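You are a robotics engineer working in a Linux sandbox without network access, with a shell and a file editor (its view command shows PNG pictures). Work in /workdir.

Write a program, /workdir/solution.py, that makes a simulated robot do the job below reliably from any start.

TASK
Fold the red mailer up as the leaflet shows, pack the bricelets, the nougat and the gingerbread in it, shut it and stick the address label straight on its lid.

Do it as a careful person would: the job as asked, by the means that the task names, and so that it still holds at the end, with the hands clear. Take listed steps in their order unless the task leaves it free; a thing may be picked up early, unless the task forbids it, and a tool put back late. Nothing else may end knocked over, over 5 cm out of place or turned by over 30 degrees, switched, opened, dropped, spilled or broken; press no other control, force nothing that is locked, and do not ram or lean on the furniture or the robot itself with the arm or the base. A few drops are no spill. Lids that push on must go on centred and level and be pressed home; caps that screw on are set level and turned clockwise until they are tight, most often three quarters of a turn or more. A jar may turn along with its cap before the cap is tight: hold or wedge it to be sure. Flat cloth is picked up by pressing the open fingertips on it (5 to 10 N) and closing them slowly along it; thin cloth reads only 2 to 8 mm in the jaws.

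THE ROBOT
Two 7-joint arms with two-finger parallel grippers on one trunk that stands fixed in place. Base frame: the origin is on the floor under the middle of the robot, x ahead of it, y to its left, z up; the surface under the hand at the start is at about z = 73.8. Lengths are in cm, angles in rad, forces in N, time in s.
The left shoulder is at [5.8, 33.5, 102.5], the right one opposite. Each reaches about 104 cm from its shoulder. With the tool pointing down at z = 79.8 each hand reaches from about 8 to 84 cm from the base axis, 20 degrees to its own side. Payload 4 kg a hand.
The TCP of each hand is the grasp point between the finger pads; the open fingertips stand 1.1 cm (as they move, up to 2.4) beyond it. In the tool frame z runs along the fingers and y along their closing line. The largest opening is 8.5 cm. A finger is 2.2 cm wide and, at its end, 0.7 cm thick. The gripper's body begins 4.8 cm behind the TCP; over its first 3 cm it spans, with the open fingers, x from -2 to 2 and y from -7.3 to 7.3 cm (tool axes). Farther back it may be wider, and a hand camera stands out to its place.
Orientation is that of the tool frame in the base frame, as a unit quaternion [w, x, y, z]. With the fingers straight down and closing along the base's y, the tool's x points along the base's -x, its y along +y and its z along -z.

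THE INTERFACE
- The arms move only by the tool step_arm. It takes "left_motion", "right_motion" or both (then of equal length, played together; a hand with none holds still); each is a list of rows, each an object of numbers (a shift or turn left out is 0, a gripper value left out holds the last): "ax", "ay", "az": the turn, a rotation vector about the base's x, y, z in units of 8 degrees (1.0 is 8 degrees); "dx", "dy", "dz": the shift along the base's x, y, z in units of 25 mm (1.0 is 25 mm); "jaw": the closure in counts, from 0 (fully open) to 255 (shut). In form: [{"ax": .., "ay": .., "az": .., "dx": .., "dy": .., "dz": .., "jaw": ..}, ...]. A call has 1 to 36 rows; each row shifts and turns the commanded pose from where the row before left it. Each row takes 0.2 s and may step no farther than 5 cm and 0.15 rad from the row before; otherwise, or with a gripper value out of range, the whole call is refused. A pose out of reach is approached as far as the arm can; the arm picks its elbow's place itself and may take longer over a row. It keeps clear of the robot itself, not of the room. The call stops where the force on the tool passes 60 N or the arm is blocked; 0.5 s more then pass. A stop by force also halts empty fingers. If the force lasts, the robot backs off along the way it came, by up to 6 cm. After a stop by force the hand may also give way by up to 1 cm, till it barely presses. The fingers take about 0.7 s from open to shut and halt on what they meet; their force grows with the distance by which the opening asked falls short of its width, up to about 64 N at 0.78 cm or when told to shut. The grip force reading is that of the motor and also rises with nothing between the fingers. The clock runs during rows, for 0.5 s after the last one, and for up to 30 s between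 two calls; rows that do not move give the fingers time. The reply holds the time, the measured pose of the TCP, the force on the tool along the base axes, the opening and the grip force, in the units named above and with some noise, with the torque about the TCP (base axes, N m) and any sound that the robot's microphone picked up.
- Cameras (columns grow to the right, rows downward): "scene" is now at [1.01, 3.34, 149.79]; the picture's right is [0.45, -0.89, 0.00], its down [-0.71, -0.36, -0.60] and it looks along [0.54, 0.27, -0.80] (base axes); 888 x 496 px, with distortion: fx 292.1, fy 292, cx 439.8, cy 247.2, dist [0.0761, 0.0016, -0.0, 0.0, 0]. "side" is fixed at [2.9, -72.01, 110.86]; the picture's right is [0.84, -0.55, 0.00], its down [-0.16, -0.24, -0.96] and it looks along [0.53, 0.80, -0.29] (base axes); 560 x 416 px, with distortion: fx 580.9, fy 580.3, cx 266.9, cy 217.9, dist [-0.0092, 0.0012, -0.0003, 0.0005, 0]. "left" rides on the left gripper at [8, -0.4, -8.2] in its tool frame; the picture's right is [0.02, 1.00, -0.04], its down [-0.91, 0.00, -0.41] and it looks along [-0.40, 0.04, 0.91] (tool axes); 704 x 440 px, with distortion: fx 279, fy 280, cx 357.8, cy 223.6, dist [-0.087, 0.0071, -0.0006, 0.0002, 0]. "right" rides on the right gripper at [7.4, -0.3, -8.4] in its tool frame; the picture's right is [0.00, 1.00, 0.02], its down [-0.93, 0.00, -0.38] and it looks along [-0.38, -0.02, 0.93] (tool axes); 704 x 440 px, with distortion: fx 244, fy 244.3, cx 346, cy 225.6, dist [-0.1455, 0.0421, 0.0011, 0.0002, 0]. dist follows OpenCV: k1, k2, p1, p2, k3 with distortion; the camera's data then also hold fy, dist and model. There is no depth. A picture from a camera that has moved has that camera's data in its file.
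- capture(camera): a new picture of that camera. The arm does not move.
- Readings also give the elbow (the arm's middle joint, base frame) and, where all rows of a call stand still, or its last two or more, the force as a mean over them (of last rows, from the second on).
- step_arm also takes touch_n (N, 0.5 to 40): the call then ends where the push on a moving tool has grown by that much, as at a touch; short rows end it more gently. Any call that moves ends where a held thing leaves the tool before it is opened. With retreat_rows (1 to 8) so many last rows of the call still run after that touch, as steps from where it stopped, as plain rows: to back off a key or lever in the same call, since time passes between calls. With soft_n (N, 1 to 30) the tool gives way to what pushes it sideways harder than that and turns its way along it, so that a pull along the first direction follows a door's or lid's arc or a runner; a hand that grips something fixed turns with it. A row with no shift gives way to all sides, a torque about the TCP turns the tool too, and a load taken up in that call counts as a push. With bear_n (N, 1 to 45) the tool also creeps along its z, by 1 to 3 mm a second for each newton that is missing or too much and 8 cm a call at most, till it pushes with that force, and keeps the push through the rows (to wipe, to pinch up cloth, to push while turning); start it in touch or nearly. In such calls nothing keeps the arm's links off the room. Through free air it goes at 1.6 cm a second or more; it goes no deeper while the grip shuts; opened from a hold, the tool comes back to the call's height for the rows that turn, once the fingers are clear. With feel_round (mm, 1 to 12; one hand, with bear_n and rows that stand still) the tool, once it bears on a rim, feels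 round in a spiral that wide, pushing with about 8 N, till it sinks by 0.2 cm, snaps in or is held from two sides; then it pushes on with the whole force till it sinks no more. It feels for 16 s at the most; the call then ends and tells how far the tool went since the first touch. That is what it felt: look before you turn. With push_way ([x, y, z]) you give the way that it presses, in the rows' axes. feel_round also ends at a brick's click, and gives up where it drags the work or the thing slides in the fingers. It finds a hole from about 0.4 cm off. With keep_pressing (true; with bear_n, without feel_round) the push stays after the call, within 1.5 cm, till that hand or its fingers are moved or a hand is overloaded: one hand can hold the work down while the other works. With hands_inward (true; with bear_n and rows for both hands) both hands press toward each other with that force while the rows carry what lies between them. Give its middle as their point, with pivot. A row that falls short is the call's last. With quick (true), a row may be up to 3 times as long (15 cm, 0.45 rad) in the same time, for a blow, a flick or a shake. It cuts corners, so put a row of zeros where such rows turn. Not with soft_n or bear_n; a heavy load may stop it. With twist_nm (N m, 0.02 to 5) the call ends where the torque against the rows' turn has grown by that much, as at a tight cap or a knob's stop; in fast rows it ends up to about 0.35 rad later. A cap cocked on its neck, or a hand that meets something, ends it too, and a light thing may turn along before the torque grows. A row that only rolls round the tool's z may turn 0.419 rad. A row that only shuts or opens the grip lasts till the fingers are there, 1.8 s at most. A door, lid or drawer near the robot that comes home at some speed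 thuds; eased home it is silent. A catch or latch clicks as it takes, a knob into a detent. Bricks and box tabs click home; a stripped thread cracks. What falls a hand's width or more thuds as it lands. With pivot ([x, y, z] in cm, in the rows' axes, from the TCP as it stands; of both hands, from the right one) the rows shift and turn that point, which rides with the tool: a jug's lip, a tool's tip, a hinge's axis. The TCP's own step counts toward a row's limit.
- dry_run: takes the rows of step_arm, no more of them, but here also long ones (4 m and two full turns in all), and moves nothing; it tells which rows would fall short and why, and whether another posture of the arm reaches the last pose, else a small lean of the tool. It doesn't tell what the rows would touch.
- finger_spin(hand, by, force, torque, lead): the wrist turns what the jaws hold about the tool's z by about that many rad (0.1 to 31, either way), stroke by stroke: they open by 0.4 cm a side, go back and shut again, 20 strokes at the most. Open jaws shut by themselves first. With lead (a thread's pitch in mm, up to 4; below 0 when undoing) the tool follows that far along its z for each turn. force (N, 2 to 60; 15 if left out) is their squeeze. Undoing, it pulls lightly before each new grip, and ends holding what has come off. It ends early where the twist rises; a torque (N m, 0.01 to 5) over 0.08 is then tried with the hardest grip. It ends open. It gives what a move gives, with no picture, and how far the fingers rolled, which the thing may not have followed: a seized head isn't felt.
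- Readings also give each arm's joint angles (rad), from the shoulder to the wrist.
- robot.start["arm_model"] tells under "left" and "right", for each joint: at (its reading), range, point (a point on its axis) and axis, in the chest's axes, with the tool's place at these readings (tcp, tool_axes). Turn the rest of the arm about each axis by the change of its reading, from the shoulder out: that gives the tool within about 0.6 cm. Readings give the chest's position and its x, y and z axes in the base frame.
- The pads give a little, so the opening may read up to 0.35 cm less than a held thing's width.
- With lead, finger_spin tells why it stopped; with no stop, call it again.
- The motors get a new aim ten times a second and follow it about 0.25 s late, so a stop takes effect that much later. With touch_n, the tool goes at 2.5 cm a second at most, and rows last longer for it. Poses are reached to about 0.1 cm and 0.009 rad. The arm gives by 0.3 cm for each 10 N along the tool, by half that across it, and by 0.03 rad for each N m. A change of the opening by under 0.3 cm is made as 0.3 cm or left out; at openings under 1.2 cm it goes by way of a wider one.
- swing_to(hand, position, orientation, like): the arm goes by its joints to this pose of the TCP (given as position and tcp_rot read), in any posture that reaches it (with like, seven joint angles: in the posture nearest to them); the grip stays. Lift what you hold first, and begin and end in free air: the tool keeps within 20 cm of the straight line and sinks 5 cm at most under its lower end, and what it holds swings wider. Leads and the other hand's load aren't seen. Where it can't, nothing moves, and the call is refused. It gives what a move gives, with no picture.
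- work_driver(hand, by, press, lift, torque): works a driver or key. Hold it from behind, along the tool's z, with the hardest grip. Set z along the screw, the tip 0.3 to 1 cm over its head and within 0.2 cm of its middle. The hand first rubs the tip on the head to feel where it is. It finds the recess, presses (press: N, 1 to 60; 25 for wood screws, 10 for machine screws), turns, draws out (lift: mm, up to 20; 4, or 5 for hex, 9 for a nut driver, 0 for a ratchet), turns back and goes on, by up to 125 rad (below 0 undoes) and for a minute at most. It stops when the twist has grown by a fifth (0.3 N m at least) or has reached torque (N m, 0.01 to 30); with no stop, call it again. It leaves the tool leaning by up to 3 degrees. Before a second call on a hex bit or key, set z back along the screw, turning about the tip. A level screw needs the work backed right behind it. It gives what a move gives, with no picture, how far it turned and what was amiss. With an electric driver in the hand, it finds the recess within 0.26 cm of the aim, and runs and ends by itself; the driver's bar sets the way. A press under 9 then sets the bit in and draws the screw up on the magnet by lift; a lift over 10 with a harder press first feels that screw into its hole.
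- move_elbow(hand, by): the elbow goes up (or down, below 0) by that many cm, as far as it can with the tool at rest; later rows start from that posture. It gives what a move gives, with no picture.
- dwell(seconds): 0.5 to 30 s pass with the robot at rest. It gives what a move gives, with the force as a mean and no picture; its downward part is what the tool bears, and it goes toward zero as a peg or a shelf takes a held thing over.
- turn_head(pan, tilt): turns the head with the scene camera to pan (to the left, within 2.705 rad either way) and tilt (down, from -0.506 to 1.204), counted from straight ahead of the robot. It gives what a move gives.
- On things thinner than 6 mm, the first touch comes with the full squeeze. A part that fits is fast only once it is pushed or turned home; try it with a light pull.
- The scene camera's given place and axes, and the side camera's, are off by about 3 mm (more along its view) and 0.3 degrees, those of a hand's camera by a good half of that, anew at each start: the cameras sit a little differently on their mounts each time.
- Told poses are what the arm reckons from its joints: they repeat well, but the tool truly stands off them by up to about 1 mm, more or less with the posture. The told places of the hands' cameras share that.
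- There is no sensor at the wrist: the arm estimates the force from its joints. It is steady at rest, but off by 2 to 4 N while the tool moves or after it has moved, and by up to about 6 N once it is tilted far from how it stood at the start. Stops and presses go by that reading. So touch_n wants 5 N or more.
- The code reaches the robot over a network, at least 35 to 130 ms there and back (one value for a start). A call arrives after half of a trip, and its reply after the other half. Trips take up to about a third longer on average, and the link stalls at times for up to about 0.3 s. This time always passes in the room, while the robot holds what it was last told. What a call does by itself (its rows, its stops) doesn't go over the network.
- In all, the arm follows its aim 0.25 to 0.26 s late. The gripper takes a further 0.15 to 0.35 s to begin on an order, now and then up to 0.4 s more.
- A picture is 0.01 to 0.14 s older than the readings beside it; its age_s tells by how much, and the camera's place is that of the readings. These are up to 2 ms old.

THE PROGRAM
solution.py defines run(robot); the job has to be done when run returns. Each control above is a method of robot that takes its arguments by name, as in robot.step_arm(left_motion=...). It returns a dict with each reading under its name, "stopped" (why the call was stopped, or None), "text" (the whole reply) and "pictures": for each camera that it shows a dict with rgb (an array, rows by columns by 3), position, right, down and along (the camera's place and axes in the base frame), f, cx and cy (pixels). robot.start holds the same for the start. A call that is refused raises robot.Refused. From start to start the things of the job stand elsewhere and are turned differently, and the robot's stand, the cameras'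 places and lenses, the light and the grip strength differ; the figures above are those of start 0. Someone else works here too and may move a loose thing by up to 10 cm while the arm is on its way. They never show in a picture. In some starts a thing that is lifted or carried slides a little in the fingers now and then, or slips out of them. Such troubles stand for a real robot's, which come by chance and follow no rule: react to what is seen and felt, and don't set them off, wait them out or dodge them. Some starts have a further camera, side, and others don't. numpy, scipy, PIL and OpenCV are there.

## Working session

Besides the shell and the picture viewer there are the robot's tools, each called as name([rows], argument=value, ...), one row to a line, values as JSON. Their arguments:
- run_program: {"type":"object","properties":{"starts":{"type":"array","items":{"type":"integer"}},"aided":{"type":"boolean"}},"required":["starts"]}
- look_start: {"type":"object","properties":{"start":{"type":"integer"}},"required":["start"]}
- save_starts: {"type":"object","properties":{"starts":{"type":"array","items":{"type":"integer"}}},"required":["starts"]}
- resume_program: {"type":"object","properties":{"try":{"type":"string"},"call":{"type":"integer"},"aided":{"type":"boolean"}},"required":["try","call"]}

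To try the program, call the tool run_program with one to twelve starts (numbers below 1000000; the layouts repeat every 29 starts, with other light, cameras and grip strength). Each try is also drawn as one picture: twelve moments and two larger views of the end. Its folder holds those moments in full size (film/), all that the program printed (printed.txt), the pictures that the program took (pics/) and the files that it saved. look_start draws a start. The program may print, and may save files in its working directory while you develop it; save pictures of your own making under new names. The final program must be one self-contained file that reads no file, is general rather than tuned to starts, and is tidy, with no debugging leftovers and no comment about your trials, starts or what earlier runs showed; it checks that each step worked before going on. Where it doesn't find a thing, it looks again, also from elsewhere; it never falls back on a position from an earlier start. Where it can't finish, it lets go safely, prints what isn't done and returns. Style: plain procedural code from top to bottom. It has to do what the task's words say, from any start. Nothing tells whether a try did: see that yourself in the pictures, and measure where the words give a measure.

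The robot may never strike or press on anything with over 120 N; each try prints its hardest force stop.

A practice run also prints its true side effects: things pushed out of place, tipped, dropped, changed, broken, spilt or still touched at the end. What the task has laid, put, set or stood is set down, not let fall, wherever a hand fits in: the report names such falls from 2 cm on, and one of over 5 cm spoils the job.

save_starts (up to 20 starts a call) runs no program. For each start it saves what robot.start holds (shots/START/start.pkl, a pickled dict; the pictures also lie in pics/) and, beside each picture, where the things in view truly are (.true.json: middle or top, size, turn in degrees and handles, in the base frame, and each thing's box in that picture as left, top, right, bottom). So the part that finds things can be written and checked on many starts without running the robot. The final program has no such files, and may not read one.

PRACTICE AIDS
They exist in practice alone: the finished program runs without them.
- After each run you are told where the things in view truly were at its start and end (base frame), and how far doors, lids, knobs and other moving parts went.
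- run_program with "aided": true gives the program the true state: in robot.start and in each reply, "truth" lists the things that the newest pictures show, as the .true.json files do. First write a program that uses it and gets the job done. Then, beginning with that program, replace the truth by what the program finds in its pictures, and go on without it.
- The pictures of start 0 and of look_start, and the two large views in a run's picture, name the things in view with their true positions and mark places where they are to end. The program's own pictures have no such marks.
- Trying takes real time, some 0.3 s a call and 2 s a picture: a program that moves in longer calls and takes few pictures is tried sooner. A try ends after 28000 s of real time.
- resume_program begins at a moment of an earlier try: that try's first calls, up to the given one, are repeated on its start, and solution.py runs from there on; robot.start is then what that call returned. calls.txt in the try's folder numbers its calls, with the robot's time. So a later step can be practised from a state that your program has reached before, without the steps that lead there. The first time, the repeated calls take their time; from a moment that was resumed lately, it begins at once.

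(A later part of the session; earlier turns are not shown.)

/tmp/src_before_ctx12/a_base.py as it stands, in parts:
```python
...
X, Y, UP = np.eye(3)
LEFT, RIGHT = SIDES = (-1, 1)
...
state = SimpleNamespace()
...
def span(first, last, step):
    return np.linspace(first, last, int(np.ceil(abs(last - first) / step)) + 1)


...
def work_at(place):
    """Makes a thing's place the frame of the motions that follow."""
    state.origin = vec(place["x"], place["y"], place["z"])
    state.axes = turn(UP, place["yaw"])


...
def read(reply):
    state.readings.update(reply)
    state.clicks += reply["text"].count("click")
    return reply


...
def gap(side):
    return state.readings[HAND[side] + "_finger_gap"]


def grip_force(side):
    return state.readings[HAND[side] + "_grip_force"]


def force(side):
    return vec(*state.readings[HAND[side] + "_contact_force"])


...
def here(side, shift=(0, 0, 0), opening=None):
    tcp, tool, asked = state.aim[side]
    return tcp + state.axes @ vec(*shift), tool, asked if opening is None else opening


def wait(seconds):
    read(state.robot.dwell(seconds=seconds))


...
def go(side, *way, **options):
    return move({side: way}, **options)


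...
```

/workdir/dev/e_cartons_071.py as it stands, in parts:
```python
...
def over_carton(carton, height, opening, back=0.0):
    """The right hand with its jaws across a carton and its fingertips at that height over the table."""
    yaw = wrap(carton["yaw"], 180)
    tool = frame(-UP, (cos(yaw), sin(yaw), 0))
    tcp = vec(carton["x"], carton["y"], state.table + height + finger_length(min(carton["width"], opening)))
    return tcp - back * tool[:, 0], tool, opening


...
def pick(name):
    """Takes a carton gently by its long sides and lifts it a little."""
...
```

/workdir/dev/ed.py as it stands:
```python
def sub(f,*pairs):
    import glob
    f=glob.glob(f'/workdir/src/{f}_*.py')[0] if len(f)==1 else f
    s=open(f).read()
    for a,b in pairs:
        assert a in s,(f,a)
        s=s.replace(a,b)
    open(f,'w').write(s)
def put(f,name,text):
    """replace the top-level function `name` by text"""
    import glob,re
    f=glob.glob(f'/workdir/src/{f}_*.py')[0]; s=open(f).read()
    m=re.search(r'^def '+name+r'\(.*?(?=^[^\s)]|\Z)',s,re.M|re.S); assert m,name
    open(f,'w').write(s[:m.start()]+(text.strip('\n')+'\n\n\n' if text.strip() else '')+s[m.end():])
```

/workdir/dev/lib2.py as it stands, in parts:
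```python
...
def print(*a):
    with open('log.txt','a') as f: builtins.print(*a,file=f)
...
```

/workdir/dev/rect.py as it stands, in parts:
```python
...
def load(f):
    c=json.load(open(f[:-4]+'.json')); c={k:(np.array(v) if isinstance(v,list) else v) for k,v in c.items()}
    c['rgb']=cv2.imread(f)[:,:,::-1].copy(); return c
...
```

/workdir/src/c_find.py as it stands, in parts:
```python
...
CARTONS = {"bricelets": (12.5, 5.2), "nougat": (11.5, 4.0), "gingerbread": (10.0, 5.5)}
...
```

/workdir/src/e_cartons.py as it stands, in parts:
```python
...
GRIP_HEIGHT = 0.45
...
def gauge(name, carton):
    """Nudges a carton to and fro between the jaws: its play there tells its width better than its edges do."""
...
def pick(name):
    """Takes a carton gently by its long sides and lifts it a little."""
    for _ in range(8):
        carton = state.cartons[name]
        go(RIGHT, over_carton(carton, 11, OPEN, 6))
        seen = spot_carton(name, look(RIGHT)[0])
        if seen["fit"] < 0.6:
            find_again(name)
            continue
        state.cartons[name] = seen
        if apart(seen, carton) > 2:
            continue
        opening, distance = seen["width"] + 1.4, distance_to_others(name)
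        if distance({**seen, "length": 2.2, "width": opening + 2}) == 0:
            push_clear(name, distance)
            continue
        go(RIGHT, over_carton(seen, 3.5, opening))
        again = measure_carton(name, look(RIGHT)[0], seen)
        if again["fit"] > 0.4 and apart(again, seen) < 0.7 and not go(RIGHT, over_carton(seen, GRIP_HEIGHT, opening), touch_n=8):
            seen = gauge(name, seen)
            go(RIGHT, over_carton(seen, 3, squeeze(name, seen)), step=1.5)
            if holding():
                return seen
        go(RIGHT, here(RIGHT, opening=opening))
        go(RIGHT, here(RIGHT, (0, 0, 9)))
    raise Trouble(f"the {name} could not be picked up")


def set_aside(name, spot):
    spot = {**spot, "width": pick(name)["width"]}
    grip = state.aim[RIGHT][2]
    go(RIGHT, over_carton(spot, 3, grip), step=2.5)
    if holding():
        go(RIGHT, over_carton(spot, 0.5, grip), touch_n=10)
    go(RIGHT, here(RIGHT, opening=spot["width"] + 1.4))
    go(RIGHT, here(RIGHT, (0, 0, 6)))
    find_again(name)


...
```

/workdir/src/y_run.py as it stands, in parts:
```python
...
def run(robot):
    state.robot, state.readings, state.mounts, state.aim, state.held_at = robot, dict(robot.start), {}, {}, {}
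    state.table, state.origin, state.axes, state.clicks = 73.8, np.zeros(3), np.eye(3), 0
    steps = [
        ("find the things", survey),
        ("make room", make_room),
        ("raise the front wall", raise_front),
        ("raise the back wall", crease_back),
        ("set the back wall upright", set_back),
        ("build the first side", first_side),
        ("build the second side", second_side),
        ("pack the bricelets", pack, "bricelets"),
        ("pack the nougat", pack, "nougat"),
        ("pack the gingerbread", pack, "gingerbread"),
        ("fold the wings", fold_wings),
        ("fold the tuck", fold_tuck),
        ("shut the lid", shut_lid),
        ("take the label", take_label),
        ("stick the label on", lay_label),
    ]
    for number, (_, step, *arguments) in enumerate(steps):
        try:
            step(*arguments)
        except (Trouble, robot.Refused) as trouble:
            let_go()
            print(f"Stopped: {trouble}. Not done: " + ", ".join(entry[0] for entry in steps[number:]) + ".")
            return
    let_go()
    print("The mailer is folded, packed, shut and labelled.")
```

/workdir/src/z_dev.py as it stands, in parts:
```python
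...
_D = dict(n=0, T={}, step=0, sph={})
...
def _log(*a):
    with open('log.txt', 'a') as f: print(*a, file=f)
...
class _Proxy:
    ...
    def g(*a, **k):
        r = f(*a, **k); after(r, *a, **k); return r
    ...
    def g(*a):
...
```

```bash
cd /workdir && cp src/x_exp.py dev/x_exp075.py
sed -n 1,50p src/z_dev.py | cut -c1-220 | grep -n "_D\['T'\]" 
cat > src/x_exp.py <<'E'
def _now(): return f"{gap(RIGHT):.2f} {grip_force(RIGHT):.1f} " + ('1' if 'crack' in state.readings['text'] else '0')
def squeeze(name, s):
    def wp(g, h=0.5): return (*over_carton(s, h, 8)[:2], g)
    W = _D['T'][name]['size'][1]; z0 = _D['T'][name]['middle'][2]
    for k in range(14):
        A = s['width'] + 0.04 - k / 30
        go(RIGHT, wp(A + 0.5))
        go(RIGHT, wp(A, 0.47), wp(A + 0.07, 0.45), wp(A + 0.1, 0.43)); wait(0.5); a = _now(); F = grip_force(RIGHT); b = ''
        if F > 0.45:
            go(RIGHT, wp(A + 0.1, 2.2), wp(A + 0.1, 1), wp(A + 0.1, 2.3)); b = f"{_now()} {_D['T'][name]['middle'][2] - z0:.1f}"
            go(RIGHT, wp(A + 0.1, 0.5))
        _log('LAD', name[0], f"{W - A:.2f}", W, a, b)
        if F > 2.5: break
    return A + 0.1
def make_room():
    import random
    work_at(state.box); rnd = random.Random(int(state.box['x'] * 100))
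    go(RIGHT, here(RIGHT, opening=0)); wait(0.5); _log('FMAX', _now())
    MODES = [[0], [0, .12], [0, .12, .08, .12], [0, .22], [0, .04, .08, .12], [0, .16, .2, .16]]
    for name in CARTONS:
        try: s = pick(name)
        except Trouble: continue
        T = state.aim[RIGHT][2] - 0.14
        go(RIGHT, over_carton(s, 0.45, state.aim[RIGHT][2]))
        def wp(g, h=0.5): return (*over_carton({**s, 'width': T}, h, 8)[:2], g)
        for k in range(130):
            mode = rnd.choice([0, 1, 1, 2, 2, 2, 3, 4, 4, 5, 5])
            go(RIGHT, wp(T + 0.66, 0.55)); t = state.readings['t']; pre = _now()
            go(RIGHT, *[wp(T + e, 0.52 - 0.03 * i) for i, e in enumerate(MODES[mode])])
            _log('EXP', 'bng'.index(name[0]), k, mode, f"{T:.2f}", pre, _now(), f"{state.readings['t'] - t:.2f}")
            F, err = grip_force(RIGHT), gap(RIGHT) - T
            T += (-0.07 if err < 0.09 else -0.02) if F < 0.5 else -0.03 if err < 0.07 or F < 3 else 0.02 if err > 0.14 else 0
        go(RIGHT, here(RIGHT, opening=s['width'] + 1.2)); go(RIGHT, here(RIGHT, (0, 0, 9)))
def holding(): return True
E
dev/mk 1; python3 - <<'E'
import json,glob
f=glob.glob('/workdir/shots/0/**/*scene*.true.json',recursive=True)[0]; d=json.load(open(f))
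print([t for t in (d if isinstance(d,list) else d.get('things',d)) if 'nougat' in str(t)])
E
```

```text
20:            for t in r.get('truth', []) or []: _D['T'][t['name'].replace('red mailer ', '')] = dict(t, n=_D['n'])
34:    m = _D['T'].get('red mailer')
36:    return f"| {_v(state.axes.T @ (vec(*m['centre']) - state.origin))} {wrap(m['yaw'] - bearing(state.axes[:, 0])):.0f} t{m['tilt']} " + ' '.join(f"{_short(n)}={t['now']:.0f}" for n, t in sorted(_D['T'].items()) if 'now'
44:    t = _D['T'].get(n)
50:_wrap('calibrate', lambda r: _log('=cal', _show(state.box, ['x', 'y', 'z', 'yaw', 'fit']), (_D['T'].get('red mailer') or {}).get('centre')))
[{'name': 'nougat', 'centre': [46.8, -25.9, 74.6], 'size': [11.0, 3.8, 1.6], 'yaw': 56.0, 'tilt': 0, 'foot_top_z': [73.8, 75.4], 'box': [601, 314, 654, 362]}]
```

```bash
cd /workdir && sed -i "s/\['middle'\]\[2\] - z0:.1f}\"/['centre'][2] - z0:.1f} {_D['T'][name]['tilt']}\"/; s/\['middle'\]/['centre']/" src/x_exp.py && grep -n centre src/x_exp.py | cut -c1-200 && dev/mk 1
```

```text
4:    W = _D['T'][name]['size'][1]; z0 = _D['T'][name]['centre'][2]
10:            go(RIGHT, wp(A + 0.1, 2.2), wp(A + 0.1, 1), wp(A + 0.1, 2.3)); b = f"{_now()} {_D['T'][name]['centre'][2] - z0:.1f} {_D['T'][name]['tilt']}"
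```

run_program(starts=[76,121,72,120,16,93], aided=true)

```text
start 76: the program ran to its end; ended at 1241 s after 913 calls; force stops 0; side effects: none; picture: runs/076_start76/film.png
truly, at the start (base frame, cm): red mailer middle [39.2, 6.4, 74.6], turned -72.0 degrees; bricelets middle [33.9, -32.7, 75.4], turned -110.0 degrees; red mailer inside top [39.6, 6.6, 74.7], turned -72.0 degrees; nougat middle [46.4, -36.7, 75.4], turned -69.0 degrees; gingerbread middle [57.5, -27.5, 75.4], turned 111.0 degrees; address label middle [44.7, 40.0, 82.1], turned -108.0 degrees; red mailer lid middle [57.0, 12.3, 74.6], turned to 0.0 degrees (shut 90.0, open 0.0); red mailer back wall middle [48.2, 9.4, 74.6], turned to -0.0 degrees (shut 90.0, open 0.0); red mailer left lid wing middle [53.6, 23.0, 74.6], turned to 0.0 degrees (shut 90.0, open 0.0); red mailer left back ear middle [44.4, 20.5, 74.6], turned to 0.0 degrees (shut 90.0, open 0.0); red mailer tuck flap middle [65.6, 15.1, 74.6], turned to -0.0 degrees (shut 90.0, open 0.0); red mailer right lid wing middle [60.6, 1.6, 74.6], turned to 0.0 degrees (shut 90.0, open 0.0); red mailer right back ear middle [51.7, -1.8, 74.6], turned to 0.0 degrees (shut 90.0, open 0.0); red mailer left outer wall middle [35.2, 18.7, 74.6], turned to -0.0 degrees (shut 90.0, open 0.0); red mailer right outer wall middle [43.2, -5.9, 74.6], turned to -0.0 degrees (shut 90.0, open 0.0); red mailer left wall top middle [34.0, 22.4, 74.6], turned to 0.0 degrees (shut 90.0, open 0.0)
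truly, at the end (base frame, cm): red mailer middle [39.2, 6.4, 74.7], turned -72.0 degrees; bricelets middle [33.5, -32.3, 75.4], turned -111.0 degrees; red mailer inside top [39.6, 6.6, 74.8], turned -72.0 degrees; nougat middle [45.9, -36.6, 75.4], turned -69.0 degrees; gingerbread middle [56.9, -27.5, 75.4], turned 111.0 degrees; address label middle [44.7, 40.0, 82.1], turned -108.0 degrees; red mailer right inner wall middle [45.6, -13.1, 74.7], turned to -0.0 degrees (shut 90.0, open 0.0); label feeder middle [48.3, 38.9, 78.3], turned -108.0 degrees; red mailer right wall top middle [44.4, -9.5, 74.7], turned to -0.0 degrees (shut 90.0, open 0.0); red mailer left lid wing middle [53.6, 23.0, 74.7], turned to 0.0 degrees (shut 90.0, open 0.0); red mailer right outer wall middle [43.2, -5.9, 74.7], turned to -0.0 degrees (shut 90.0, open 0.0); red mailer left back ear middle [44.4, 20.5, 74.7], turned to 0.0 degrees (shut 90.0, open 0.0); red mailer right back ear middle [51.7, -1.8, 74.7], turned to 0.0 degrees (shut 90.0, open 0.0); red mailer left inner wall middle [32.8, 26.0, 74.7], turned to -0.0 degrees (shut 90.0, open 0.0); red mailer right lid wing middle [60.6, 1.6, 74.7], turned to 0.0 degrees (shut 90.0, open 0.0); red mailer left wall top middle [34.0, 22.4, 74.7], turned to -0.0 degrees (shut 90.0, open 0.0)
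truly, parts that move: red mailer lid turns from 90 (shut) to 0 (open) degrees: 0 at the start, 0 to 0 on the way, -0 at the end; red mailer back wall turns from 90 (shut) to 0 (open) degrees: -0 at the start, -0 to -0 on the way, -0 at the end; red mailer left lid wing turns from 90 (shut) to 0 (open) degrees: 0 at the start, 0 to 0 on the way, 0 at the end; red mailer left back ear turns from 90 (shut) to 0 (open) degrees: 0 at the start, 0 to 0 on the way, 0 at the end; red mailer tuck flap turns from 90 (shut) to 0 (open) degrees: -0 at the start, -0 to -0 on the way, -0 at the end; red mailer right lid wing turns from 90 (shut) to 0 (open) degrees: 0 at the start, 0 to 0 on the way, 0 at the end; red mailer right back ear turns from 90 (shut) to 0 (open) degrees: 0 at the start, 0 to 0 on the way, 0 at the end; red mailer left outer wall turns from 90 (shut) to 0 (open) degrees: -0 at the start, -0 to -0 on the way, -0 at the end
The mailer is folded, packed, shut and labelled.

start 121: the program ran to its end; ended at 1254 s after 917 calls; force stops 0; side effects: none; picture: runs/076_start121/film.png
truly, at the start (base frame, cm): red mailer middle [45.9, 5.8, 73.5], turned -64.0 degrees; bricelets middle [44.4, -33.2, 74.3], turned 59.0 degrees; red mailer inside top [46.3, 5.9, 73.6], turned -64.0 degrees; nougat middle [54.7, -27.4, 74.2], turned -74.0 degrees; gingerbread middle [63.7, -30.4, 74.2], turned -114.0 degrees; address label middle [51.4, 39.2, 81.0], turned -88.0 degrees; red mailer back wall middle [54.4, 10.0, 73.5], turned to -0.0 degrees (shut 90.0, open 0.0); red mailer left back ear middle [49.0, 20.4, 73.5], turned to 0.0 degrees (shut 90.0, open 0.0); red mailer lid middle [62.7, 14.1, 73.5], turned to 0.0 degrees (shut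 90.0, open 0.0); red mailer left lid wing middle [57.8, 24.2, 73.5], turned to 0.0 degrees (shut 90.0, open 0.0); red mailer left outer wall middle [40.1, 17.3, 73.5], turned to -0.0 degrees (shut 90.0, open 0.0); red mailer left wall top middle [38.4, 20.8, 73.5], turned to 0.0 degrees (shut 90.0, open 0.0); red mailer right back ear middle [59.4, -0.6, 73.5], turned to 0.0 degrees (shut 90.0, open 0.0); red mailer left inner wall middle [36.8, 24.2, 73.5], turned to 0.0 degrees (shut 90.0, open 0.0); red mailer tuck flap middle [70.8, 18.1, 73.5], turned to -0.0 degrees (shut 90.0, open 0.0); red mailer right lid wing middle [67.8, 4.1, 73.5], turned to 0.0 degrees (shut 90.0, open 0.0)
truly, at the end (base frame, cm): red mailer middle [45.9, 5.7, 73.6], turned -64.0 degrees; bricelets middle [43.7, -33.2, 74.3], turned 59.0 degrees; red mailer inside top [46.3, 5.9, 73.7], turned -64.0 degrees; nougat middle [54.1, -27.3, 74.2], turned -74.0 degrees; gingerbread middle [63.5, -29.5, 74.2], turned -114.0 degrees; address label middle [51.4, 39.2, 81.0], turned -88.0 degrees; red mailer right inner wall middle [55.1, -12.7, 73.6], turned to -0.0 degrees (shut 90.0, open 0.0); label feeder middle [55.1, 39.4, 77.2], turned -88.0 degrees; red mailer right wall top middle [53.4, -9.3, 73.6], turned to -0.0 degrees (shut 90.0, open 0.0); red mailer left back ear middle [49.0, 20.4, 73.6], turned to 0.0 degrees (shut 90.0, open 0.0); red mailer left lid wing middle [57.8, 24.2, 73.6], turned to 0.0 degrees (shut 90.0, open 0.0); red mailer right outer wall middle [51.7, -5.9, 73.6], turned to -0.0 degrees (shut 90.0, open 0.0); red mailer left inner wall middle [36.8, 24.1, 73.6], turned to 0.0 degrees (shut 90.0, open 0.0); red mailer left wall top middle [38.4, 20.8,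 73.6], turned to 0.0 degrees (shut 90.0, open 0.0); red mailer right front ear middle [42.8, -8.9, 73.6], turned to 0.0 degrees (shut 90.0, open 0.0); red mailer left outer wall middle [40.2, 17.3, 73.6], turned to -0.0 degrees (shut 90.0, open 0.0)
truly, parts that move: red mailer back wall turns from 90 (shut) to 0 (open) degrees: -0 at the start, -0 to -0 on the way, -0 at the end; red mailer left back ear turns from 90 (shut) to 0 (open) degrees: 0 at the start, 0 to 0 on the way, 0 at the end; red mailer lid turns from 90 (shut) to 0 (open) degrees: 0 at the start, 0 to 0 on the way, -0 at the end; red mailer left lid wing turns from 90 (shut) to 0 (open) degrees: 0 at the start, 0 to 0 on the way, 0 at the end; red mailer left outer wall turns from 90 (shut) to 0 (open) degrees: -0 at the start, -0 to -0 on the way, -0 at the end; red mailer left wall top turns from 90 (shut) to 0 (open) degrees: 0 at the start, 0 to 0 on the way, 0 at the end; red mailer right back ear turns from 90 (shut) to 0 (open) degrees: 0 at the start, 0 to 0 on the way, 0 at the end; red mailer left inner wall turns from 90 (shut) to 0 (open) degrees: 0 at the start, 0 to 0 on the way, 0 at the end
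The mailer is folded, packed, shut and labelled.

start 72: the program ran to its end; ended at 1292 s after 930 calls; force stops 0; side effects: gp wafers broken; gp ginger broken; picture: runs/076_start72/film.png
truly, at the start (base frame, cm): red mailer middle [48.5, -14.8, 74.7], turned -71.0 degrees; bricelets middle [39.5, -47.5, 75.4], turned -137.0 degrees; red mailer inside top [48.9, -14.7, 74.8], turned -71.0 degrees; nougat middle [51.4, -49.0, 75.4], turned -92.0 degrees; gingerbread middle [59.1, -43.1, 75.4], turned -108.0 degrees; address label middle [53.8, 22.5, 82.1], turned -80.0 degrees; red mailer left front ear middle [35.9, -6.7, 74.7], turned to -0.0 degrees (shut 90.0, open 0.0); red mailer left outer wall middle [44.3, -2.5, 74.7], turned to -0.0 degrees (shut 90.0, open 0.0); red mailer left wall top middle [43.1, 1.1, 74.7], turned to 0.0 degrees (shut 90.0, open 0.0); red mailer left inner wall middle [41.9, 4.7, 74.7], turned to 0.0 degrees (shut 90.0, open 0.0); red mailer right inner wall middle [55.1, -34.3, 74.7], turned to 0.0 degrees (shut 90.0, open 0.0); red mailer front wall middle [39.6, -17.8, 74.7], turned to 0.0 degrees (shut 90.0, open 0.0); red mailer right wall top middle [53.9, -30.7, 74.7], turned to 0.0 degrees (shut 90.0, open 0.0); red mailer left back ear middle [53.5, -0.7, 74.7], turned to 0.0 degrees (shut 90.0, open 0.0); red mailer right front ear middle [43.4, -28.9, 74.7], turned to -0.0 degrees (shut 90.0, open 0.0); red mailer right outer wall middle [52.6, -27.0, 74.7], turned to -0.0 degrees (shut 90.0, open 0.0)
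truly, at the end (base frame, cm): red mailer middle [48.5, -14.8, 74.7], turned -71.0 degrees; bricelets middle [39.3, -46.9, 75.4], turned -137.0 degrees; red mailer inside top [48.9, -14.7, 74.8], turned -71.0 degrees; nougat middle [51.0, -48.2, 75.4], turned -92.0 degrees; gingerbread middle [58.6, -43.4, 75.4], turned -109.0 degrees; address label middle [53.8, 22.5, 82.1], turned -80.0 degrees; red mailer right inner wall middle [55.1, -34.3, 74.7], turned to -0.0 degrees (shut 90.0, open 0.0); red mailer right wall top middle [53.9, -30.7, 74.7], turned to -0.0 degrees (shut 90.0, open 0.0); red mailer right outer wall middle [52.6, -27.0, 74.7], turned to -0.0 degrees (shut 90.0, open 0.0); red mailer right back ear middle [61.0, -22.9, 74.7], turned to 0.0 degrees (shut 90.0, open 0.0); label feeder middle [57.5, 23.1, 78.3], turned -80.0 degrees; red mailer right front ear middle [43.5, -28.9, 74.7], turned to 0.0 degrees (shut 90.0, open 0.0); red mailer right lid wing middle [70.0, -19.4, 74.7], turned to 0.0 degrees (shut 90.0, open 0.0); red mailer back wall middle [57.4, -11.7, 74.7], turned to -0.0 degrees (shut 90.0, open 0.0); red mailer front wall middle [39.6, -17.8, 74.7], turned to 0.0 degrees (shut 90.0, open 0.0); red mailer lid middle [66.3, -8.7, 74.7], turned to -0.0 degrees (shut 90.0, open 0.0)
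truly, parts that move: red mailer left front ear turns from 90 (shut) to 0 (open) degrees: -0 at the start, -0 to -0 on the way, 0 at the end; red mailer left outer wall turns from 90 (shut) to 0 (open) degrees: -0 at the start, -0 to -0 on the way, 0 at the end; red mailer left wall top turns from 90 (shut) to 0 (open) degrees: 0 at the start, 0 to 0 on the way, -0 at the end; red mailer left inner wall turns from 90 (shut) to 0 (open) degrees: 0 at the start, 0 to 0 on the way, -0 at the end; red mailer right inner wall turns from 90 (shut) to 0 (open) degrees: 0 at the start, 0 to 0 on the way, -0 at the end; red mailer front wall turns from 90 (shut) to 0 (open) degrees: 0 at the start, 0 to 0 on the way, 0 at the end; red mailer right wall top turns from 90 (shut) to 0 (open) degrees: 0 at the start, 0 to 0 on the way, -0 at the end; red mailer left back ear turns from 90 (shut) to 0 (open) degrees: 0 at the start, 0 to 0 on the way, 0 at the end
The mailer is folded, packed, shut and labelled.

start 120: the program ran to its end; ended at 1274 s after 930 calls; force stops 0; side effects: gp ginger broken; picture: runs/076_start120/film.png
truly, at the start (base frame, cm): red mailer middle [41.5, -4.6, 74.7], turned -120.0 degrees; bricelets middle [30.1, -39.3, 75.5], turned 134.0 degrees; red mailer inside top [41.8, -4.8, 74.8], turned -120.0 degrees; nougat middle [39.8, -35.6, 75.4], turned -85.0 degrees; gingerbread middle [51.1, -35.3, 75.4], turned -29.0 degrees; address label middle [52.1, 29.3, 82.1], turned -81.0 degrees; red mailer left outer wall middle [47.9, 6.6, 74.7], turned to -0.0 degrees (shut 90.0, open 0.0); red mailer left wall top middle [49.8, 9.9, 74.7], turned to 0.0 degrees (shut 90.0, open 0.0); red mailer left front ear middle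 [39.2, 10.2, 74.7], turned to -0.0 degrees (shut 90.0, open 0.0); red mailer left inner wall middle [51.7, 13.2, 74.7], turned to 0.0 degrees (shut 90.0, open 0.0); red mailer left back ear middle [55.3, 0.9, 74.7], turned to 0.0 degrees (shut 90.0, open 0.0); red mailer front wall middle [33.3, 0.1, 74.7], turned to 0.0 degrees (shut 90.0, open 0.0); red mailer back wall middle [49.7, -9.3, 74.7], turned to -0.0 degrees (shut 90.0, open 0.0); label feeder middle [55.8, 29.8, 78.4], turned -81.0 degrees; red mailer left lid wing middle [63.4, -4.3, 74.7], turned to 0.0 degrees (shut 90.0, open 0.0); red mailer lid middle [57.7, -14.0, 74.7], turned to 0.0 degrees (shut 90.0, open 0.0)
truly, at the end (base frame, cm): red mailer middle [41.5, -4.6, 74.7], turned -120.0 degrees; bricelets middle [29.1, -39.1, 75.5], turned 134.0 degrees; red mailer inside top [41.8, -4.8, 74.8], turned -120.0 degrees; nougat middle [39.3, -35.7, 75.4], turned -85.0 degrees; gingerbread middle [50.6, -35.6, 75.4], turned -29.0 degrees; address label middle [52.1, 29.3, 82.1], turned -81.0 degrees; red mailer right lid wing middle [52.2, -23.8, 74.7], turned to 0.0 degrees (shut 90.0, open 0.0); red mailer right back ear middle [43.7, -19.4, 74.7], turned to 0.0 degrees (shut 90.0, open 0.0); label feeder middle [55.8, 29.8, 78.4], turned -81.0 degrees; red mailer tuck flap middle [65.6, -18.5, 74.7], turned to 0.0 degrees (shut 90.0, open 0.0); red mailer lid middle [57.7, -14.0, 74.7], turned to -0.0 degrees (shut 90.0, open 0.0); red mailer right inner wall middle [31.2, -22.4, 74.7], turned to -0.0 degrees (shut 90.0, open 0.0); red mailer right wall top middle [33.1, -19.2, 74.7], turned to -0.0 degrees (shut 90.0, open 0.0); red mailer right outer wall middle [35.0, -15.9, 74.7], turned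 to 0.0 degrees (shut 90.0, open 0.0); red mailer back wall middle [49.7, -9.3, 74.7], turned to 0.0 degrees (shut 90.0, open 0.0); red mailer left inner wall middle [51.7, 13.2, 74.7], turned to -0.0 degrees (shut 90.0, open 0.0)
truly, parts that move: red mailer left outer wall turns from 90 (shut) to 0 (open) degrees: -0 at the start, -0 to -0 on the way, 0 at the end; red mailer left wall top turns from 90 (shut) to 0 (open) degrees: 0 at the start, 0 to 0 on the way, -0 at the end; red mailer left front ear turns from 90 (shut) to 0 (open) degrees: -0 at the start, -0 to -0 on the way, -0 at the end; red mailer left inner wall turns from 90 (shut) to 0 (open) degrees: 0 at the start, 0 to 0 on the way, -0 at the end; red mailer left back ear turns from 90 (shut) to 0 (open) degrees: 0 at the start, 0 to 0 on the way, 0 at the end; red mailer front wall turns from 90 (shut) to 0 (open) degrees: 0 at the start, 0 to 0 on the way, 0 at the end; red mailer back wall turns from 90 (shut) to 0 (open) degrees: -0 at the start, -0 to -0 on the way, 0 at the end; red mailer left lid wing turns from 90 (shut) to 0 (open) degrees: 0 at the start, 0 to 0 on the way, 0 at the end
The mailer is folded, packed, shut and labelled.

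start 16: the program ran to its end; ended at 1370 s after 943 calls; force stops 0; side effects: gp wafers broken; gp nougat broken; gp ginger broken; picture: runs/076_start16/film.png
truly, at the start (base frame, cm): red mailer middle [46.7, 7.6, 73.2], turned -76.0 degrees; bricelets middle [46.1, -25.6, 73.9], turned -32.0 degrees; red mailer inside top [47.1, 7.7, 73.3], turned -76.0 degrees; nougat middle [57.0, -32.5, 73.8], turned 102.0 degrees; gingerbread middle [67.1, -28.4, 73.9], turned 165.0 degrees; address label middle [47.2, 43.8, 80.6], turned -97.0 degrees; red mailer right inner wall middle [51.6, -12.4, 73.2], turned to 0.0 degrees (shut 90.0, open 0.0); red mailer right wall top middle [50.7, -8.7, 73.2], turned to 0.0 degrees (shut 90.0, open 0.0); red mailer left outer wall middle [43.6, 20.1, 73.2], turned to -0.0 degrees (shut 90.0, open 0.0); red mailer left front ear middle [34.9, 16.7, 73.2], turned to -0.0 degrees (shut 90.0, open 0.0); red mailer front wall middle [37.5, 5.3, 73.2], turned to 0.0 degrees (shut 90.0, open 0.0); red mailer left wall top middle [42.7, 23.9, 73.2], turned to 0.0 degrees (shut 90.0, open 0.0); red mailer right outer wall middle [49.8, -5.0, 73.2], turned to -0.0 degrees (shut 90.0, open 0.0); red mailer left back ear middle [52.9, 21.1, 73.2], turned to 0.0 degrees (shut 90.0, open 0.0); red mailer back wall middle [55.9, 9.8, 73.2], turned to -0.0 degrees (shut 90.0, open 0.0); red mailer right front ear middle [40.4, -6.0, 73.2], turned to -0.0 degrees (shut 90.0, open 0.0)
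truly, at the end (base frame, cm): red mailer middle [46.7, 7.5, 73.2], turned -76.0 degrees; bricelets middle [45.8, -26.2, 73.9], turned -32.0 degrees; red mailer inside top [47.1, 7.6, 73.3], turned -76.0 degrees; nougat middle [56.5, -32.2, 73.8], turned 103.0 degrees; gingerbread middle [67.2, -28.9, 73.9], turned 165.0 degrees; address label middle [47.2, 43.8, 80.6], turned -97.0 degrees; red mailer right inner wall middle [51.6, -12.4, 73.2], turned to -0.0 degrees (shut 90.0, open 0.0); label feeder middle [50.9, 43.4, 76.8], turned -97.0 degrees; red mailer right wall top middle [50.7, -8.8, 73.2], turned to -0.0 degrees (shut 90.0, open 0.0); red mailer left inner wall middle [41.8, 27.5, 73.2], turned to -0.0 degrees (shut 90.0, open 0.0); red mailer left back ear middle [52.9, 21.1, 73.2], turned to 0.0 degrees (shut 90.0, open 0.0); red mailer left wall top middle [42.7, 23.8, 73.2], turned to -0.0 degrees (shut 90.0, open 0.0); red mailer left outer wall middle [43.6, 20.1, 73.2], turned to 0.0 degrees (shut 90.0, open 0.0); red mailer right back ear middle [58.5, -1.6, 73.2], turned to 0.0 degrees (shut 90.0, open 0.0); red mailer left lid wing middle [62.3, 22.9, 73.2], turned to 0.0 degrees (shut 90.0, open 0.0); red mailer right outer wall middle [49.8, -5.0, 73.2], turned to 0.0 degrees (shut 90.0, open 0.0)
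truly, parts that move: red mailer right inner wall turns from 90 (shut) to 0 (open) degrees: 0 at the start, 0 to 0 on the way, -0 at the end; red mailer right wall top turns from 90 (shut) to 0 (open) degrees: 0 at the start, 0 to 0 on the way, -0 at the end; red mailer left outer wall turns from 90 (shut) to 0 (open) degrees: -0 at the start, -0 to -0 on the way, 0 at the end; red mailer left front ear turns from 90 (shut) to 0 (open) degrees: -0 at the start, -0 to -0 on the way, 0 at the end; red mailer front wall turns from 90 (shut) to 0 (open) degrees: 0 at the start, 0 to 0 on the way, 0 at the end; red mailer left wall top turns from 90 (shut) to 0 (open) degrees: 0 at the start, 0 to 0 on the way, -0 at the end; red mailer right outer wall turns from 90 (shut) to 0 (open) degrees: -0 at the start, -0 to -0 on the way, 0 at the end; red mailer left back ear turns from 90 (shut) to 0 (open) degrees: 0 at the start, 0 to 0 on the way, 0 at the end
The mailer is folded, packed, shut and labelled.

start 93: the program ran to its end; ended at 1318 s after 938 calls; force stops 0; side effects: none; picture: runs/076_start93/film.png
truly, at the start (base frame, cm): red mailer middle [58.0, 1.2, 75.0], turned -93.0 degrees; bricelets middle [49.7, -32.3, 75.7], turned -101.0 degrees; red mailer inside top [58.4, 1.1, 75.1], turned -93.0 degrees; nougat middle [58.0, -36.7, 75.7], turned -109.0 degrees; gingerbread middle [73.8, -37.2, 75.7], turned 1.0 degrees; address label middle [67.7, 35.7, 82.4], turned -60.0 degrees; red mailer front wall middle [48.6, 1.6, 75.0], turned to 0.0 degrees (shut 90.0, open 0.0); red mailer left front ear middle [49.3, 13.3, 75.0], turned to -0.0 degrees (shut 90.0, open 0.0); red mailer right inner wall middle [57.1, -19.4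, 75.0], turned to 0.0 degrees (shut 90.0, open 0.0); red mailer left outer wall middle [58.6, 14.1, 75.0], turned to -0.0 degrees (shut 90.0, open 0.0); red mailer right wall top middle [57.3, -15.6, 75.0], turned to 0.0 degrees (shut 90.0, open 0.0); red mailer left wall top middle [58.8, 17.9, 75.0], turned to 0.0 degrees (shut 90.0, open 0.0); red mailer right front ear middle [48.2, -10.1, 75.0], turned to -0.0 degrees (shut 90.0, open 0.0); red mailer left inner wall middle [58.9, 21.7, 75.0], turned to 0.0 degrees (shut 90.0, open 0.0); red mailer right outer wall middle [57.5, -11.8, 75.0], turned to -0.0 degrees (shut 90.0, open 0.0); red mailer left back ear middle [67.8, 12.4, 75.0], turned to 0.0 degrees (shut 90.0, open 0.0)
truly, at the end (base frame, cm): red mailer middle [58.1, 1.1, 75.0], turned -93.0 degrees; bricelets middle [49.3, -32.3, 75.7], turned -101.0 degrees; red mailer inside top [58.5, 1.1, 75.1], turned -93.0 degrees; nougat middle [57.6, -36.3, 75.7], turned -110.0 degrees; gingerbread middle [73.8, -36.8, 75.7], turned 1.0 degrees; address label middle [67.7, 35.7, 82.4], turned -60.0 degrees; red mailer right inner wall middle [57.2, -19.4, 75.0], turned to -0.0 degrees (shut 90.0, open 0.0); red mailer left inner wall middle [59.0, 21.6, 75.0], turned to -0.0 degrees (shut 90.0, open 0.0); red mailer right lid wing middle [76.4, -11.0, 75.0], turned to 0.0 degrees (shut 90.0, open 0.0); red mailer right back ear middle [66.8, -11.0, 75.0], turned to 0.0 degrees (shut 90.0, open 0.0); red mailer right wall top middle [57.3, -15.7, 75.0], turned to -0.0 degrees (shut 90.0, open 0.0); red mailer left wall top middle [58.8, 17.9, 75.0], turned to -0.0 degrees (shut 90.0, open 0.0); label feeder middle [71.0, 37.5, 78.6], turned -60.0 degrees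; red mailer left front ear middle [49.3, 13.2, 75.0], turned to 0.0 degrees (shut 90.0, open 0.0); red mailer left outer wall middle [58.7, 14.0, 75.0], turned to 0.0 degrees (shut 90.0, open 0.0); red mailer right outer wall middle [57.5, -11.8, 75.0], turned to 0.0 degrees (shut 90.0, open 0.0)
truly, parts that move: red mailer front wall turns from 90 (shut) to 0 (open) degrees: 0 at the start, 0 to 0 on the way, 0 at the end; red mailer left front ear turns from 90 (shut) to 0 (open) degrees: -0 at the start, -0 to -0 on the way, 0 at the end; red mailer right inner wall turns from 90 (shut) to 0 (open) degrees: 0 at the start, 0 to 0 on the way, -0 at the end; red mailer left outer wall turns from 90 (shut) to 0 (open) degrees: -0 at the start, -0 to -0 on the way, 0 at the end; red mailer right wall top turns from 90 (shut) to 0 (open) degrees: 0 at the start, 0 to 0 on the way, -0 at the end; red mailer left wall top turns from 90 (shut) to 0 (open) degrees: 0 at the start, 0 to 0 on the way, -0 at the end; red mailer right front ear turns from 90 (shut) to 0 (open) degrees: -0 at the start, -0 to -0 on the way, 0 at the end; red mailer left inner wall turns from 90 (shut) to 0 (open) degrees: 0 at the start, 0 to 0 on the way, -0 at the end
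The mailer is folded, packed, shut and labelled.
```

```bash
cd /workdir && cp src/x_exp.py dev/x_exp076.py && cat > /tmp/q.py <<'E'
import numpy as np,collections
N=collections.Counter();V=collections.Counter()
for s in (76,121,72,120,16,93):
    L=open(f'runs/076_start{s}/log.txt').read().split('\n')
    print('==',s,[l for l in L if l.startswith('FMAX')][0].split()[2])
    E=np.array([[float(x) for x in l.split()[1:]] for l in L if l.startswith('EXP')])
    for n,c in enumerate('bng'):
        A=[l.split() for l in L if l.startswith('LAD '+c)]
        print(c,*[f"{round(float(a[2])*100)}:{a[5]}"+('C' if a[6]=='1' else '')+(f"^{a[8]}z{a[10]}t{a[11]}" if len(a)>8 else '') for a in A if float(a[5])>.3 or a is A[0]],end=' || ')
        e=E[E[:,0]==n]; err=e[:,7]-e[:,3]; F=e[:,8]; last=-9
        for k in range(len(e)-3):
            touched=F[max(0,k-3):k].max(initial=0)>2
            dent=(F[k+1:k+4]<.5).all() and touched and (F[k]>8 or e[k,10]-0.2*[1,2,4,2,4,4][int(e[k,2])]>1.3)
            ev=e[k,9]>0 or e[k+1,6]>0 or F[k]>10+70*err[k] or dent
            if touched: N[e[k,2]]+=1
            if ev and k-last>2: V[e[k,2]]+=1; last=k; print(f"k{k}m{e[k,2]:.0f}e{err[k]:.2f}F{F[k]:.0f}{'C'*int(e[k,9]+e[k+1,6])}",end=' ')
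        print(f"med err {np.median(err[F>1]):.2f} F {np.median(F[F>1]):.1f}")
print({int(m):(V[m],N[m]) for m in sorted(N)})
E
python3 /tmp/q.py
```

```text
== 76 56.3
b -12:0.0 8:3.7^3.3z1.9t0 || k76m0e0.05F34 med err 0.13 F 7.0
n -8:0.1 -1:2.2^1.7z1.7t0 2:1.2^1.1z1.7t0 5:4.2^4.4z1.8t0 || med err 0.08 F 7.6
g -6:0.0 -3:0.8^0.2z1.8t0 4:4.2^4.9z1.8t0 || med err 0.13 F 7.5
== 121 49.0
b -12:0.0 -2:0.6^0.0z0.0t0 5:2.5^1.4z1.7t0 8:1.0^0.6z1.8t0 11:3.9^3.9z1.7t0 || med err 0.10 F 6.1
n -3:1.3^1.3z1.7t0 0:0.7^0.4z1.6t1 4:3.2^2.9z1.8t0 || med err 0.10 F 6.0
g -11:0.0 2:3.1^2.6z1.8t0 || med err 0.13 F 6.0
== 72 51.2
b -7:0.1 3:1.4^1.4z1.9t0 7:1.0^0.6z1.8t0 10:4.0^3.8z1.8t0 || k6m2e0.09F0C k26m0e0.03F43 med err 0.12 F 6.7
n -11:0.1 5:2.4^2.7z1.9t0 9:4.8^4.5z1.7t0 || med err 0.09 F 6.8
g -10:0.0 6:1.0^0.9z1.8t0 13:3.9^3.3z1.7t0 || k2m2e0.05F14 med err 0.12 F 6.8
== 120 46.6
b -10:0.2 4:1.1^1.6z1.7t1 7:0.5^0.7z1.8t1 10:3.9^3.1z1.7t1 || med err 0.08 F 6.2
n -2:0.0 5:1.1^1.1z1.7t0 8:0.8^0.0z0.0t0 11:0.4 15:0.5^0.1z0.0t0 18:3.2^2.7z1.7t0 || med err 0.12 F 6.2
g 1:0.1 7:1.6^1.1z1.7t0 11:1.1^0.5z1.9t0 14:3.4^3.2z1.8t0 || k34m3e0.23F0C med err 0.09 F 6.1
== 16 54.9
b -13:0.1 4:0.9^1.1z1.7t0 7:0.6^1.2z1.9t0 11:3.0^2.9z1.8t0 || k7m5e0.34F0 k28m0e-0.25F34 k49m2e0.01F11 k57m3e0.26F0 med err 0.13 F 7.5
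n -3:0.1 4:0.5^0.1z1.7t0 7:1.2^1.0z1.8t0 11:0.5^0.1z1.8t0 14:1.6^1.5z1.8t0 17:1.2^0.8z1.9t0 21:2.6^2.9z1.8t0 || k14m2e0.24F0C k21m0e-0.05F0 k39m2e0.08F0 med err 0.13 F 7.6
g -5:0.0 5:0.9^1.0z1.8t0 8:0.9^0.8z1.8t0 12:3.5^2.3z1.8t0 || k12m0e0.22F1C k31m2e0.08F0 k59m2e0.08F0 k116m0e0.09F27 med err 0.10 F 6.4
== 93 19.2
b 0:0.1 10:1.3^1.7z1.8t0 13:1.7^1.8z1.8t0 17:1.8^0.5z1.9t0 20:4.4^3.8z1.8t0 || med err 0.13 F 5.3
n -3:0.5^0.9z1.8t0 4:1.8^1.3z1.7t0 7:2.4^2.2z1.8t0 10:3.1^2.4z1.8t0 || med err 0.12 F 4.9
g -2:0.1 2:0.7^0.4z1.8t0 5:1.8^2.5z1.8t0 8:1.9^2.1z1.7t0 12:2.0^1.7z1.9t0 15:1.8^1.9z1.7t0 18:4.5^4.1z1.7t0 || med err 0.15 F 3.7
{0: (6, 207), 1: (0, 371), 2: (7, 589), 3: (2, 201), 4: (0, 402), 5: (1, 381)}
```

```bash
cd /workdir && rm src/x_exp.py; python3 - <<'E'
import glob,re,collections,numpy as np
D=collections.defaultdict(list)
for f in glob.glob('/workdir/runs/0[5-7]*/log.txt'):
    if int(f.split('/')[-2][:3])<58: continue
    last=None;buf=[]
    for l in open(f):
        m=re.match(r'=(bri|nou|gin).*width=(\S+).*fit=(\S+).*\[\S+ (\S+),',l)
        if m: buf.append((m[1],float(m[2])-float(m[4])))
        m=re.match(r'#\d+ (\w+):',l)
        if m:
            if m[1]=='gauge' and last=='pick' and buf: D[buf[-1][0]].append(buf[-1][1])
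            last=m[1]
for k,v in D.items(): print(k,len(v),np.percentile(v,[0,2,10,50,90,98,100]).round(2))
E
grep -n "def measure_carton" -A28 src/c_find.py; grep -n "local(" src/*.py | cut -c1-140
```

```text
bri 115 [-1.12 -1.11 -0.94 -0.1  -0.03  0.02  0.03]
nou 124 [-1.03 -1.02 -0.77 -0.12  0.1   0.12  0.18]
gin 98 [-0.35 -0.34 -0.21 -0.08  0.03  0.08  0.09]
76:def measure_carton(name, view, guess):
77-    colour = COLOURS.get(name) or pale_at(guess)
78-    place = match_outline([view], colour, rectangle, guess, {"x": 1, "y": 1, "yaw": 10, "length": 0.8, "width": 0.4})
79-    a, b, c, d = rectangle(place)[0]
80-    filled = (seen_at(view, colour(view), np.linspace(np.linspace(a, b, 25), np.linspace(d, c, 25), 15)) > 0).mean()
81-    sized = np.allclose((place["length"], place["width"]), CARTONS[name], rtol=0.1, atol=1.2)
82-    return {**place, "fit": place["fit"] * (filled > 0.3) * sized}
83-
84-
85-def spot_label(view):
86-    """The label's white part, found with the red band and the dark feeder behind it."""
87-    points = level(state.table + FEEDER_HEIGHT)
88-    pale = np.clip(paleness(view, points), -0.5, 0.5).astype(np.float32)
89-    redness = (seen_at(view, red(view), points) > 0).astype(np.float32)
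90-    offsets = np.stack(np.meshgrid(span(-12, 12, 0.5), span(-12, 12, 0.5), [0]), -1)[:, :, 0]
91-    results = []
92-    for yaw in range(-180, 1, 6):
93-        u, v, _ = np.moveaxis(offsets @ turn(UP, yaw), -1, 0)
94-        white, band, feeder = [1.0 * ((abs(u) < 5) & (v > a) & (v < b)) for a, b in ((-3.7, 3.7), (3.7, 5.5), (5.5, 10))]
95-        scores = cv2.filter2D(pale, -1, white - feeder) + cv2.filter2D(redness, -1, 2 * band - feeder)
96-        results.append((scores.max(), yaw, *points.reshape(-1, 3)[np.argmax(scores)]))
97-    _, yaw, x, y, z = max(results)
98-    return measure_label([view], {"x": x, "y": y, "z": z, "yaw": yaw, "length": 10, "width": 9.1 - BAND})
99-
100-
101-def measure_label(views, guess, **slack):
102-    """The label's white part, found in the last view and fitted to all; slack is for its slopes and height."""
103-    spread = {"x": 2, "y": 2, "yaw": 20}
104-    place = match_area(views[-1:], pale_at(guess), rectangle, [guess], spread, 12)
src/c_find.py:10:def local(place, points):
src/c_find.py:17:    points = local(state.edge, points)
src/c_find.py:69:    away = np.linalg.norm(local(state.label, points)[..., :2] - (0, 3), axis=-1) > 16
src/d_prep.py:81:    feeder = local(edge, placed(state.label, [(u, v, 0) for u in (-6, 6) for v in (-2, 10.6)]))[:, 0].max()
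src/d_prep.py:82:    cartons = min(local(edge, rectangle(carton)[0])[:, 0].min() for carton in state.cartons.values())
src/d_prep.py:83:    middle, depth, _ = local(edge, (53, 0, 0))
src/d_prep.py:92:    u, v, _ = local(state.overhang, placed(box, (0, 0, 0)))
src/d_prep.py:110:    yaw, shift = wrap(goal["yaw"] - start["yaw"]) + 1e-6, local(start, placed(goal, (0, 0, 0)))
src/e_cartons.py:53:        offsets.append(local(seen, pose(RIGHT)[0])[1])
src/f_fold.py:225:        tcp = pivot + tipping @ (foot + leaning @ (local(state.box, rest[0]) - foot) - pivot)
```

```bash
cd /workdir && python3 - <<'E'
import glob,re,collections,numpy as np
D=collections.defaultdict(list)
for f in glob.glob('/workdir/runs/0[5-7]*/log.txt'):
    if int(f.split('/')[-2][:3])<58: continue
    last=None;W=None
    for l in open(f):
        m=re.match(r'=(bri|nou|gin).*width=(\S+).*fit=(\S+).*\[\S+ (\S+),',l)
        if m: W=(m[1],float(m[4]))
        m=re.match(r'#\d+ (\w+):.* g([0-9.]+)/',l)
        if m:
            if m[1]=='gauge' and last=='pick' and W: D[W[0]].append(float(m[2])-.72-W[1])
            last=m[1]
for k,v in D.items(): print(k,len(v),np.percentile(v,[0,2,10,50,90,98,100]).round(2))
E
```

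```text
bri 115 [-1.09 -1.   -0.86 -0.08 -0.    0.02  0.05]
nou 124 [-0.92 -0.91 -0.69 -0.04  0.15  0.2   0.2 ]
gin 98 [-0.23 -0.2  -0.12  0.01  0.1   0.13  0.13]
```

```bash
cd /workdir && ls src; python3 - <<'E'
import glob,re,collections,numpy as np
D=collections.defaultdict(list)
for f in sorted(glob.glob('/workdir/runs/0[5-7]*/log.txt')):
    if int(f.split('/')[-2][:3])<58: continue
    last=None;W=None;cr=set()
    for l in open(f):
        m=re.match(r'=(bri|nou|gin).*width=(\S+).*fit=(\S+).*\[\S+ (\S+),',l)
        if m: W=(m[1],float(m[4]))
        if 'crack' in l and W: cr.add(W[0])
        m=re.match(r'#\d+ (\w+):.* g([0-9.]+)/',l)
        if m:
            if m[1]=='gauge' and last=='pick' and W and W[0] not in cr:
                e=float(m[2])-.72-W[1]; D[W[0]].append(e)
                if e<-.25: print(f.split('/')[-2],W[0],round(e,2),end='; ')
            last=m[1]
print()
for k,v in D.items(): print(k,len(v),np.percentile(v,[0,2,10,50,90,98,100]).round(2))
E
```

```text
a_base.py
b_vision.py
c_find.py
d_prep.py
e_cartons.py
f_fold.py
g_lid.py
h_label.py
y_run.py
z_dev.py
058_start62 nou -0.26; 067_start46 nou -0.33; 067_start93 nou -0.29; 067_start93 nou -0.29; 067_start93 nou -0.29; 068_start46 nou -0.33; 069_start46 nou -0.27; 072_start46 nou -0.27; 075_start46 nou -0.33; 
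bri 99 [-0.23 -0.19 -0.13 -0.08  0.    0.03  0.05]
nou 104 [-0.33 -0.33 -0.25  0.    0.15  0.2   0.2 ]
gin 98 [-0.23 -0.2  -0.12  0.01  0.1   0.13  0.13]
```

```bash
cd /workdir && cp dev/e_cartons_071.py src/e_cartons.py && cat > /tmp/e.py <<'E'
exec(open('/workdir/dev/ed.py').read())
put('e','gauge','')
put('e','squeeze','''def squeeze(carton, newtons):
    """Shuts the jaws round a soft carton, a little further each time, until they press on it with that force.

    Each time they are at once told to ease off: by too little to move them, but it keeps them from driving on.
    """
    for opening in carton["width"] + span(0.35, -0.7, 0.05):
        go(RIGHT, over_carton(carton, GRIP_HEIGHT + 0.1, opening + 0.5))
        go(RIGHT, *[here(RIGHT, -0.025 * (k + 1) * UP, opening + 0.04 * k) for k in range(4)])
        if grip_force(RIGHT) > newtons:
            return
''')
sub('e',('''            seen = gauge(name, seen)
            go(RIGHT, over_carton(seen, 3, squeeze(seen, 0.04 * slips)), step=1.5)
            if holding():
                return seen
''','''            squeeze(seen, 2 + slips / 2)
            go(RIGHT, over_carton(seen, 3, state.aim[RIGHT][2]), step=1.5)
            if holding():
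                return gap(RIGHT) + 0.05
'''),('"""Takes a carton gently by its long sides and lifts it a little."""','"""Takes a carton gently by its long sides, lifts it a little and tells its width."""'),
('pick(name)["width"]','pick(name)'))
sub('y',('state.aim, state.held_at = robot, dict(robot.start), {}, {}, {}','state.aim = robot, dict(robot.start), {}, {}'))
E
python3 /tmp/e.py && dev/mk && cat src/y_run.py && sed -n 1,70p src/z_dev.py | cut -c1-200 | grep -n "gauge\|widths"
```

```text
# ---------------------------------------------------------------- the job

def let_go():
    """Opens both hands and lifts them clear."""
    for side in SIDES:
        try:
            state.aim[side] = (*pose(side), gap(side))
            go(side, here(side, opening=min(gap(side) + 2, OPEN)))
            go(side, here(side, (0, 0, max(3, state.table + 25 - pose(side)[0][2]))), step=2)
        except (Trouble, state.robot.Refused) as trouble:
            print(f"The {HAND[side]} hand could not be lifted clear: {trouble}")


def run(robot):
    state.robot, state.readings, state.mounts, state.aim = robot, dict(robot.start), {}, {}
    state.table, state.origin, state.axes, state.clicks = 73.8, np.zeros(3), np.eye(3), 0
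    steps = [
        ("find the things", survey),
        ("make room", make_room),
        ("raise the front wall", raise_front),
        ("raise the back wall", crease_back),
        ("set the back wall upright", set_back),
        ("build the first side", first_side),
        ("build the second side", second_side),
        ("pack the bricelets", pack, "bricelets"),
        ("pack the nougat", pack, "nougat"),
        ("pack the gingerbread", pack, "gingerbread"),
        ("fold the wings", fold_wings),
        ("fold the tuck", fold_tuck),
        ("shut the lid", shut_lid),
        ("take the label", take_label),
        ("stick the label on", lay_label),
    ]
    for number, (_, step, *arguments) in enumerate(steps):
        try:
            step(*arguments)
        except (Trouble, robot.Refused) as trouble:
            let_go()
            print(f"Stopped: {trouble}. Not done: " + ", ".join(entry[0] for entry in steps[number:]) + ".")
            return
    let_go()
    print("The mailer is folded, packed, shut and labelled.")
```

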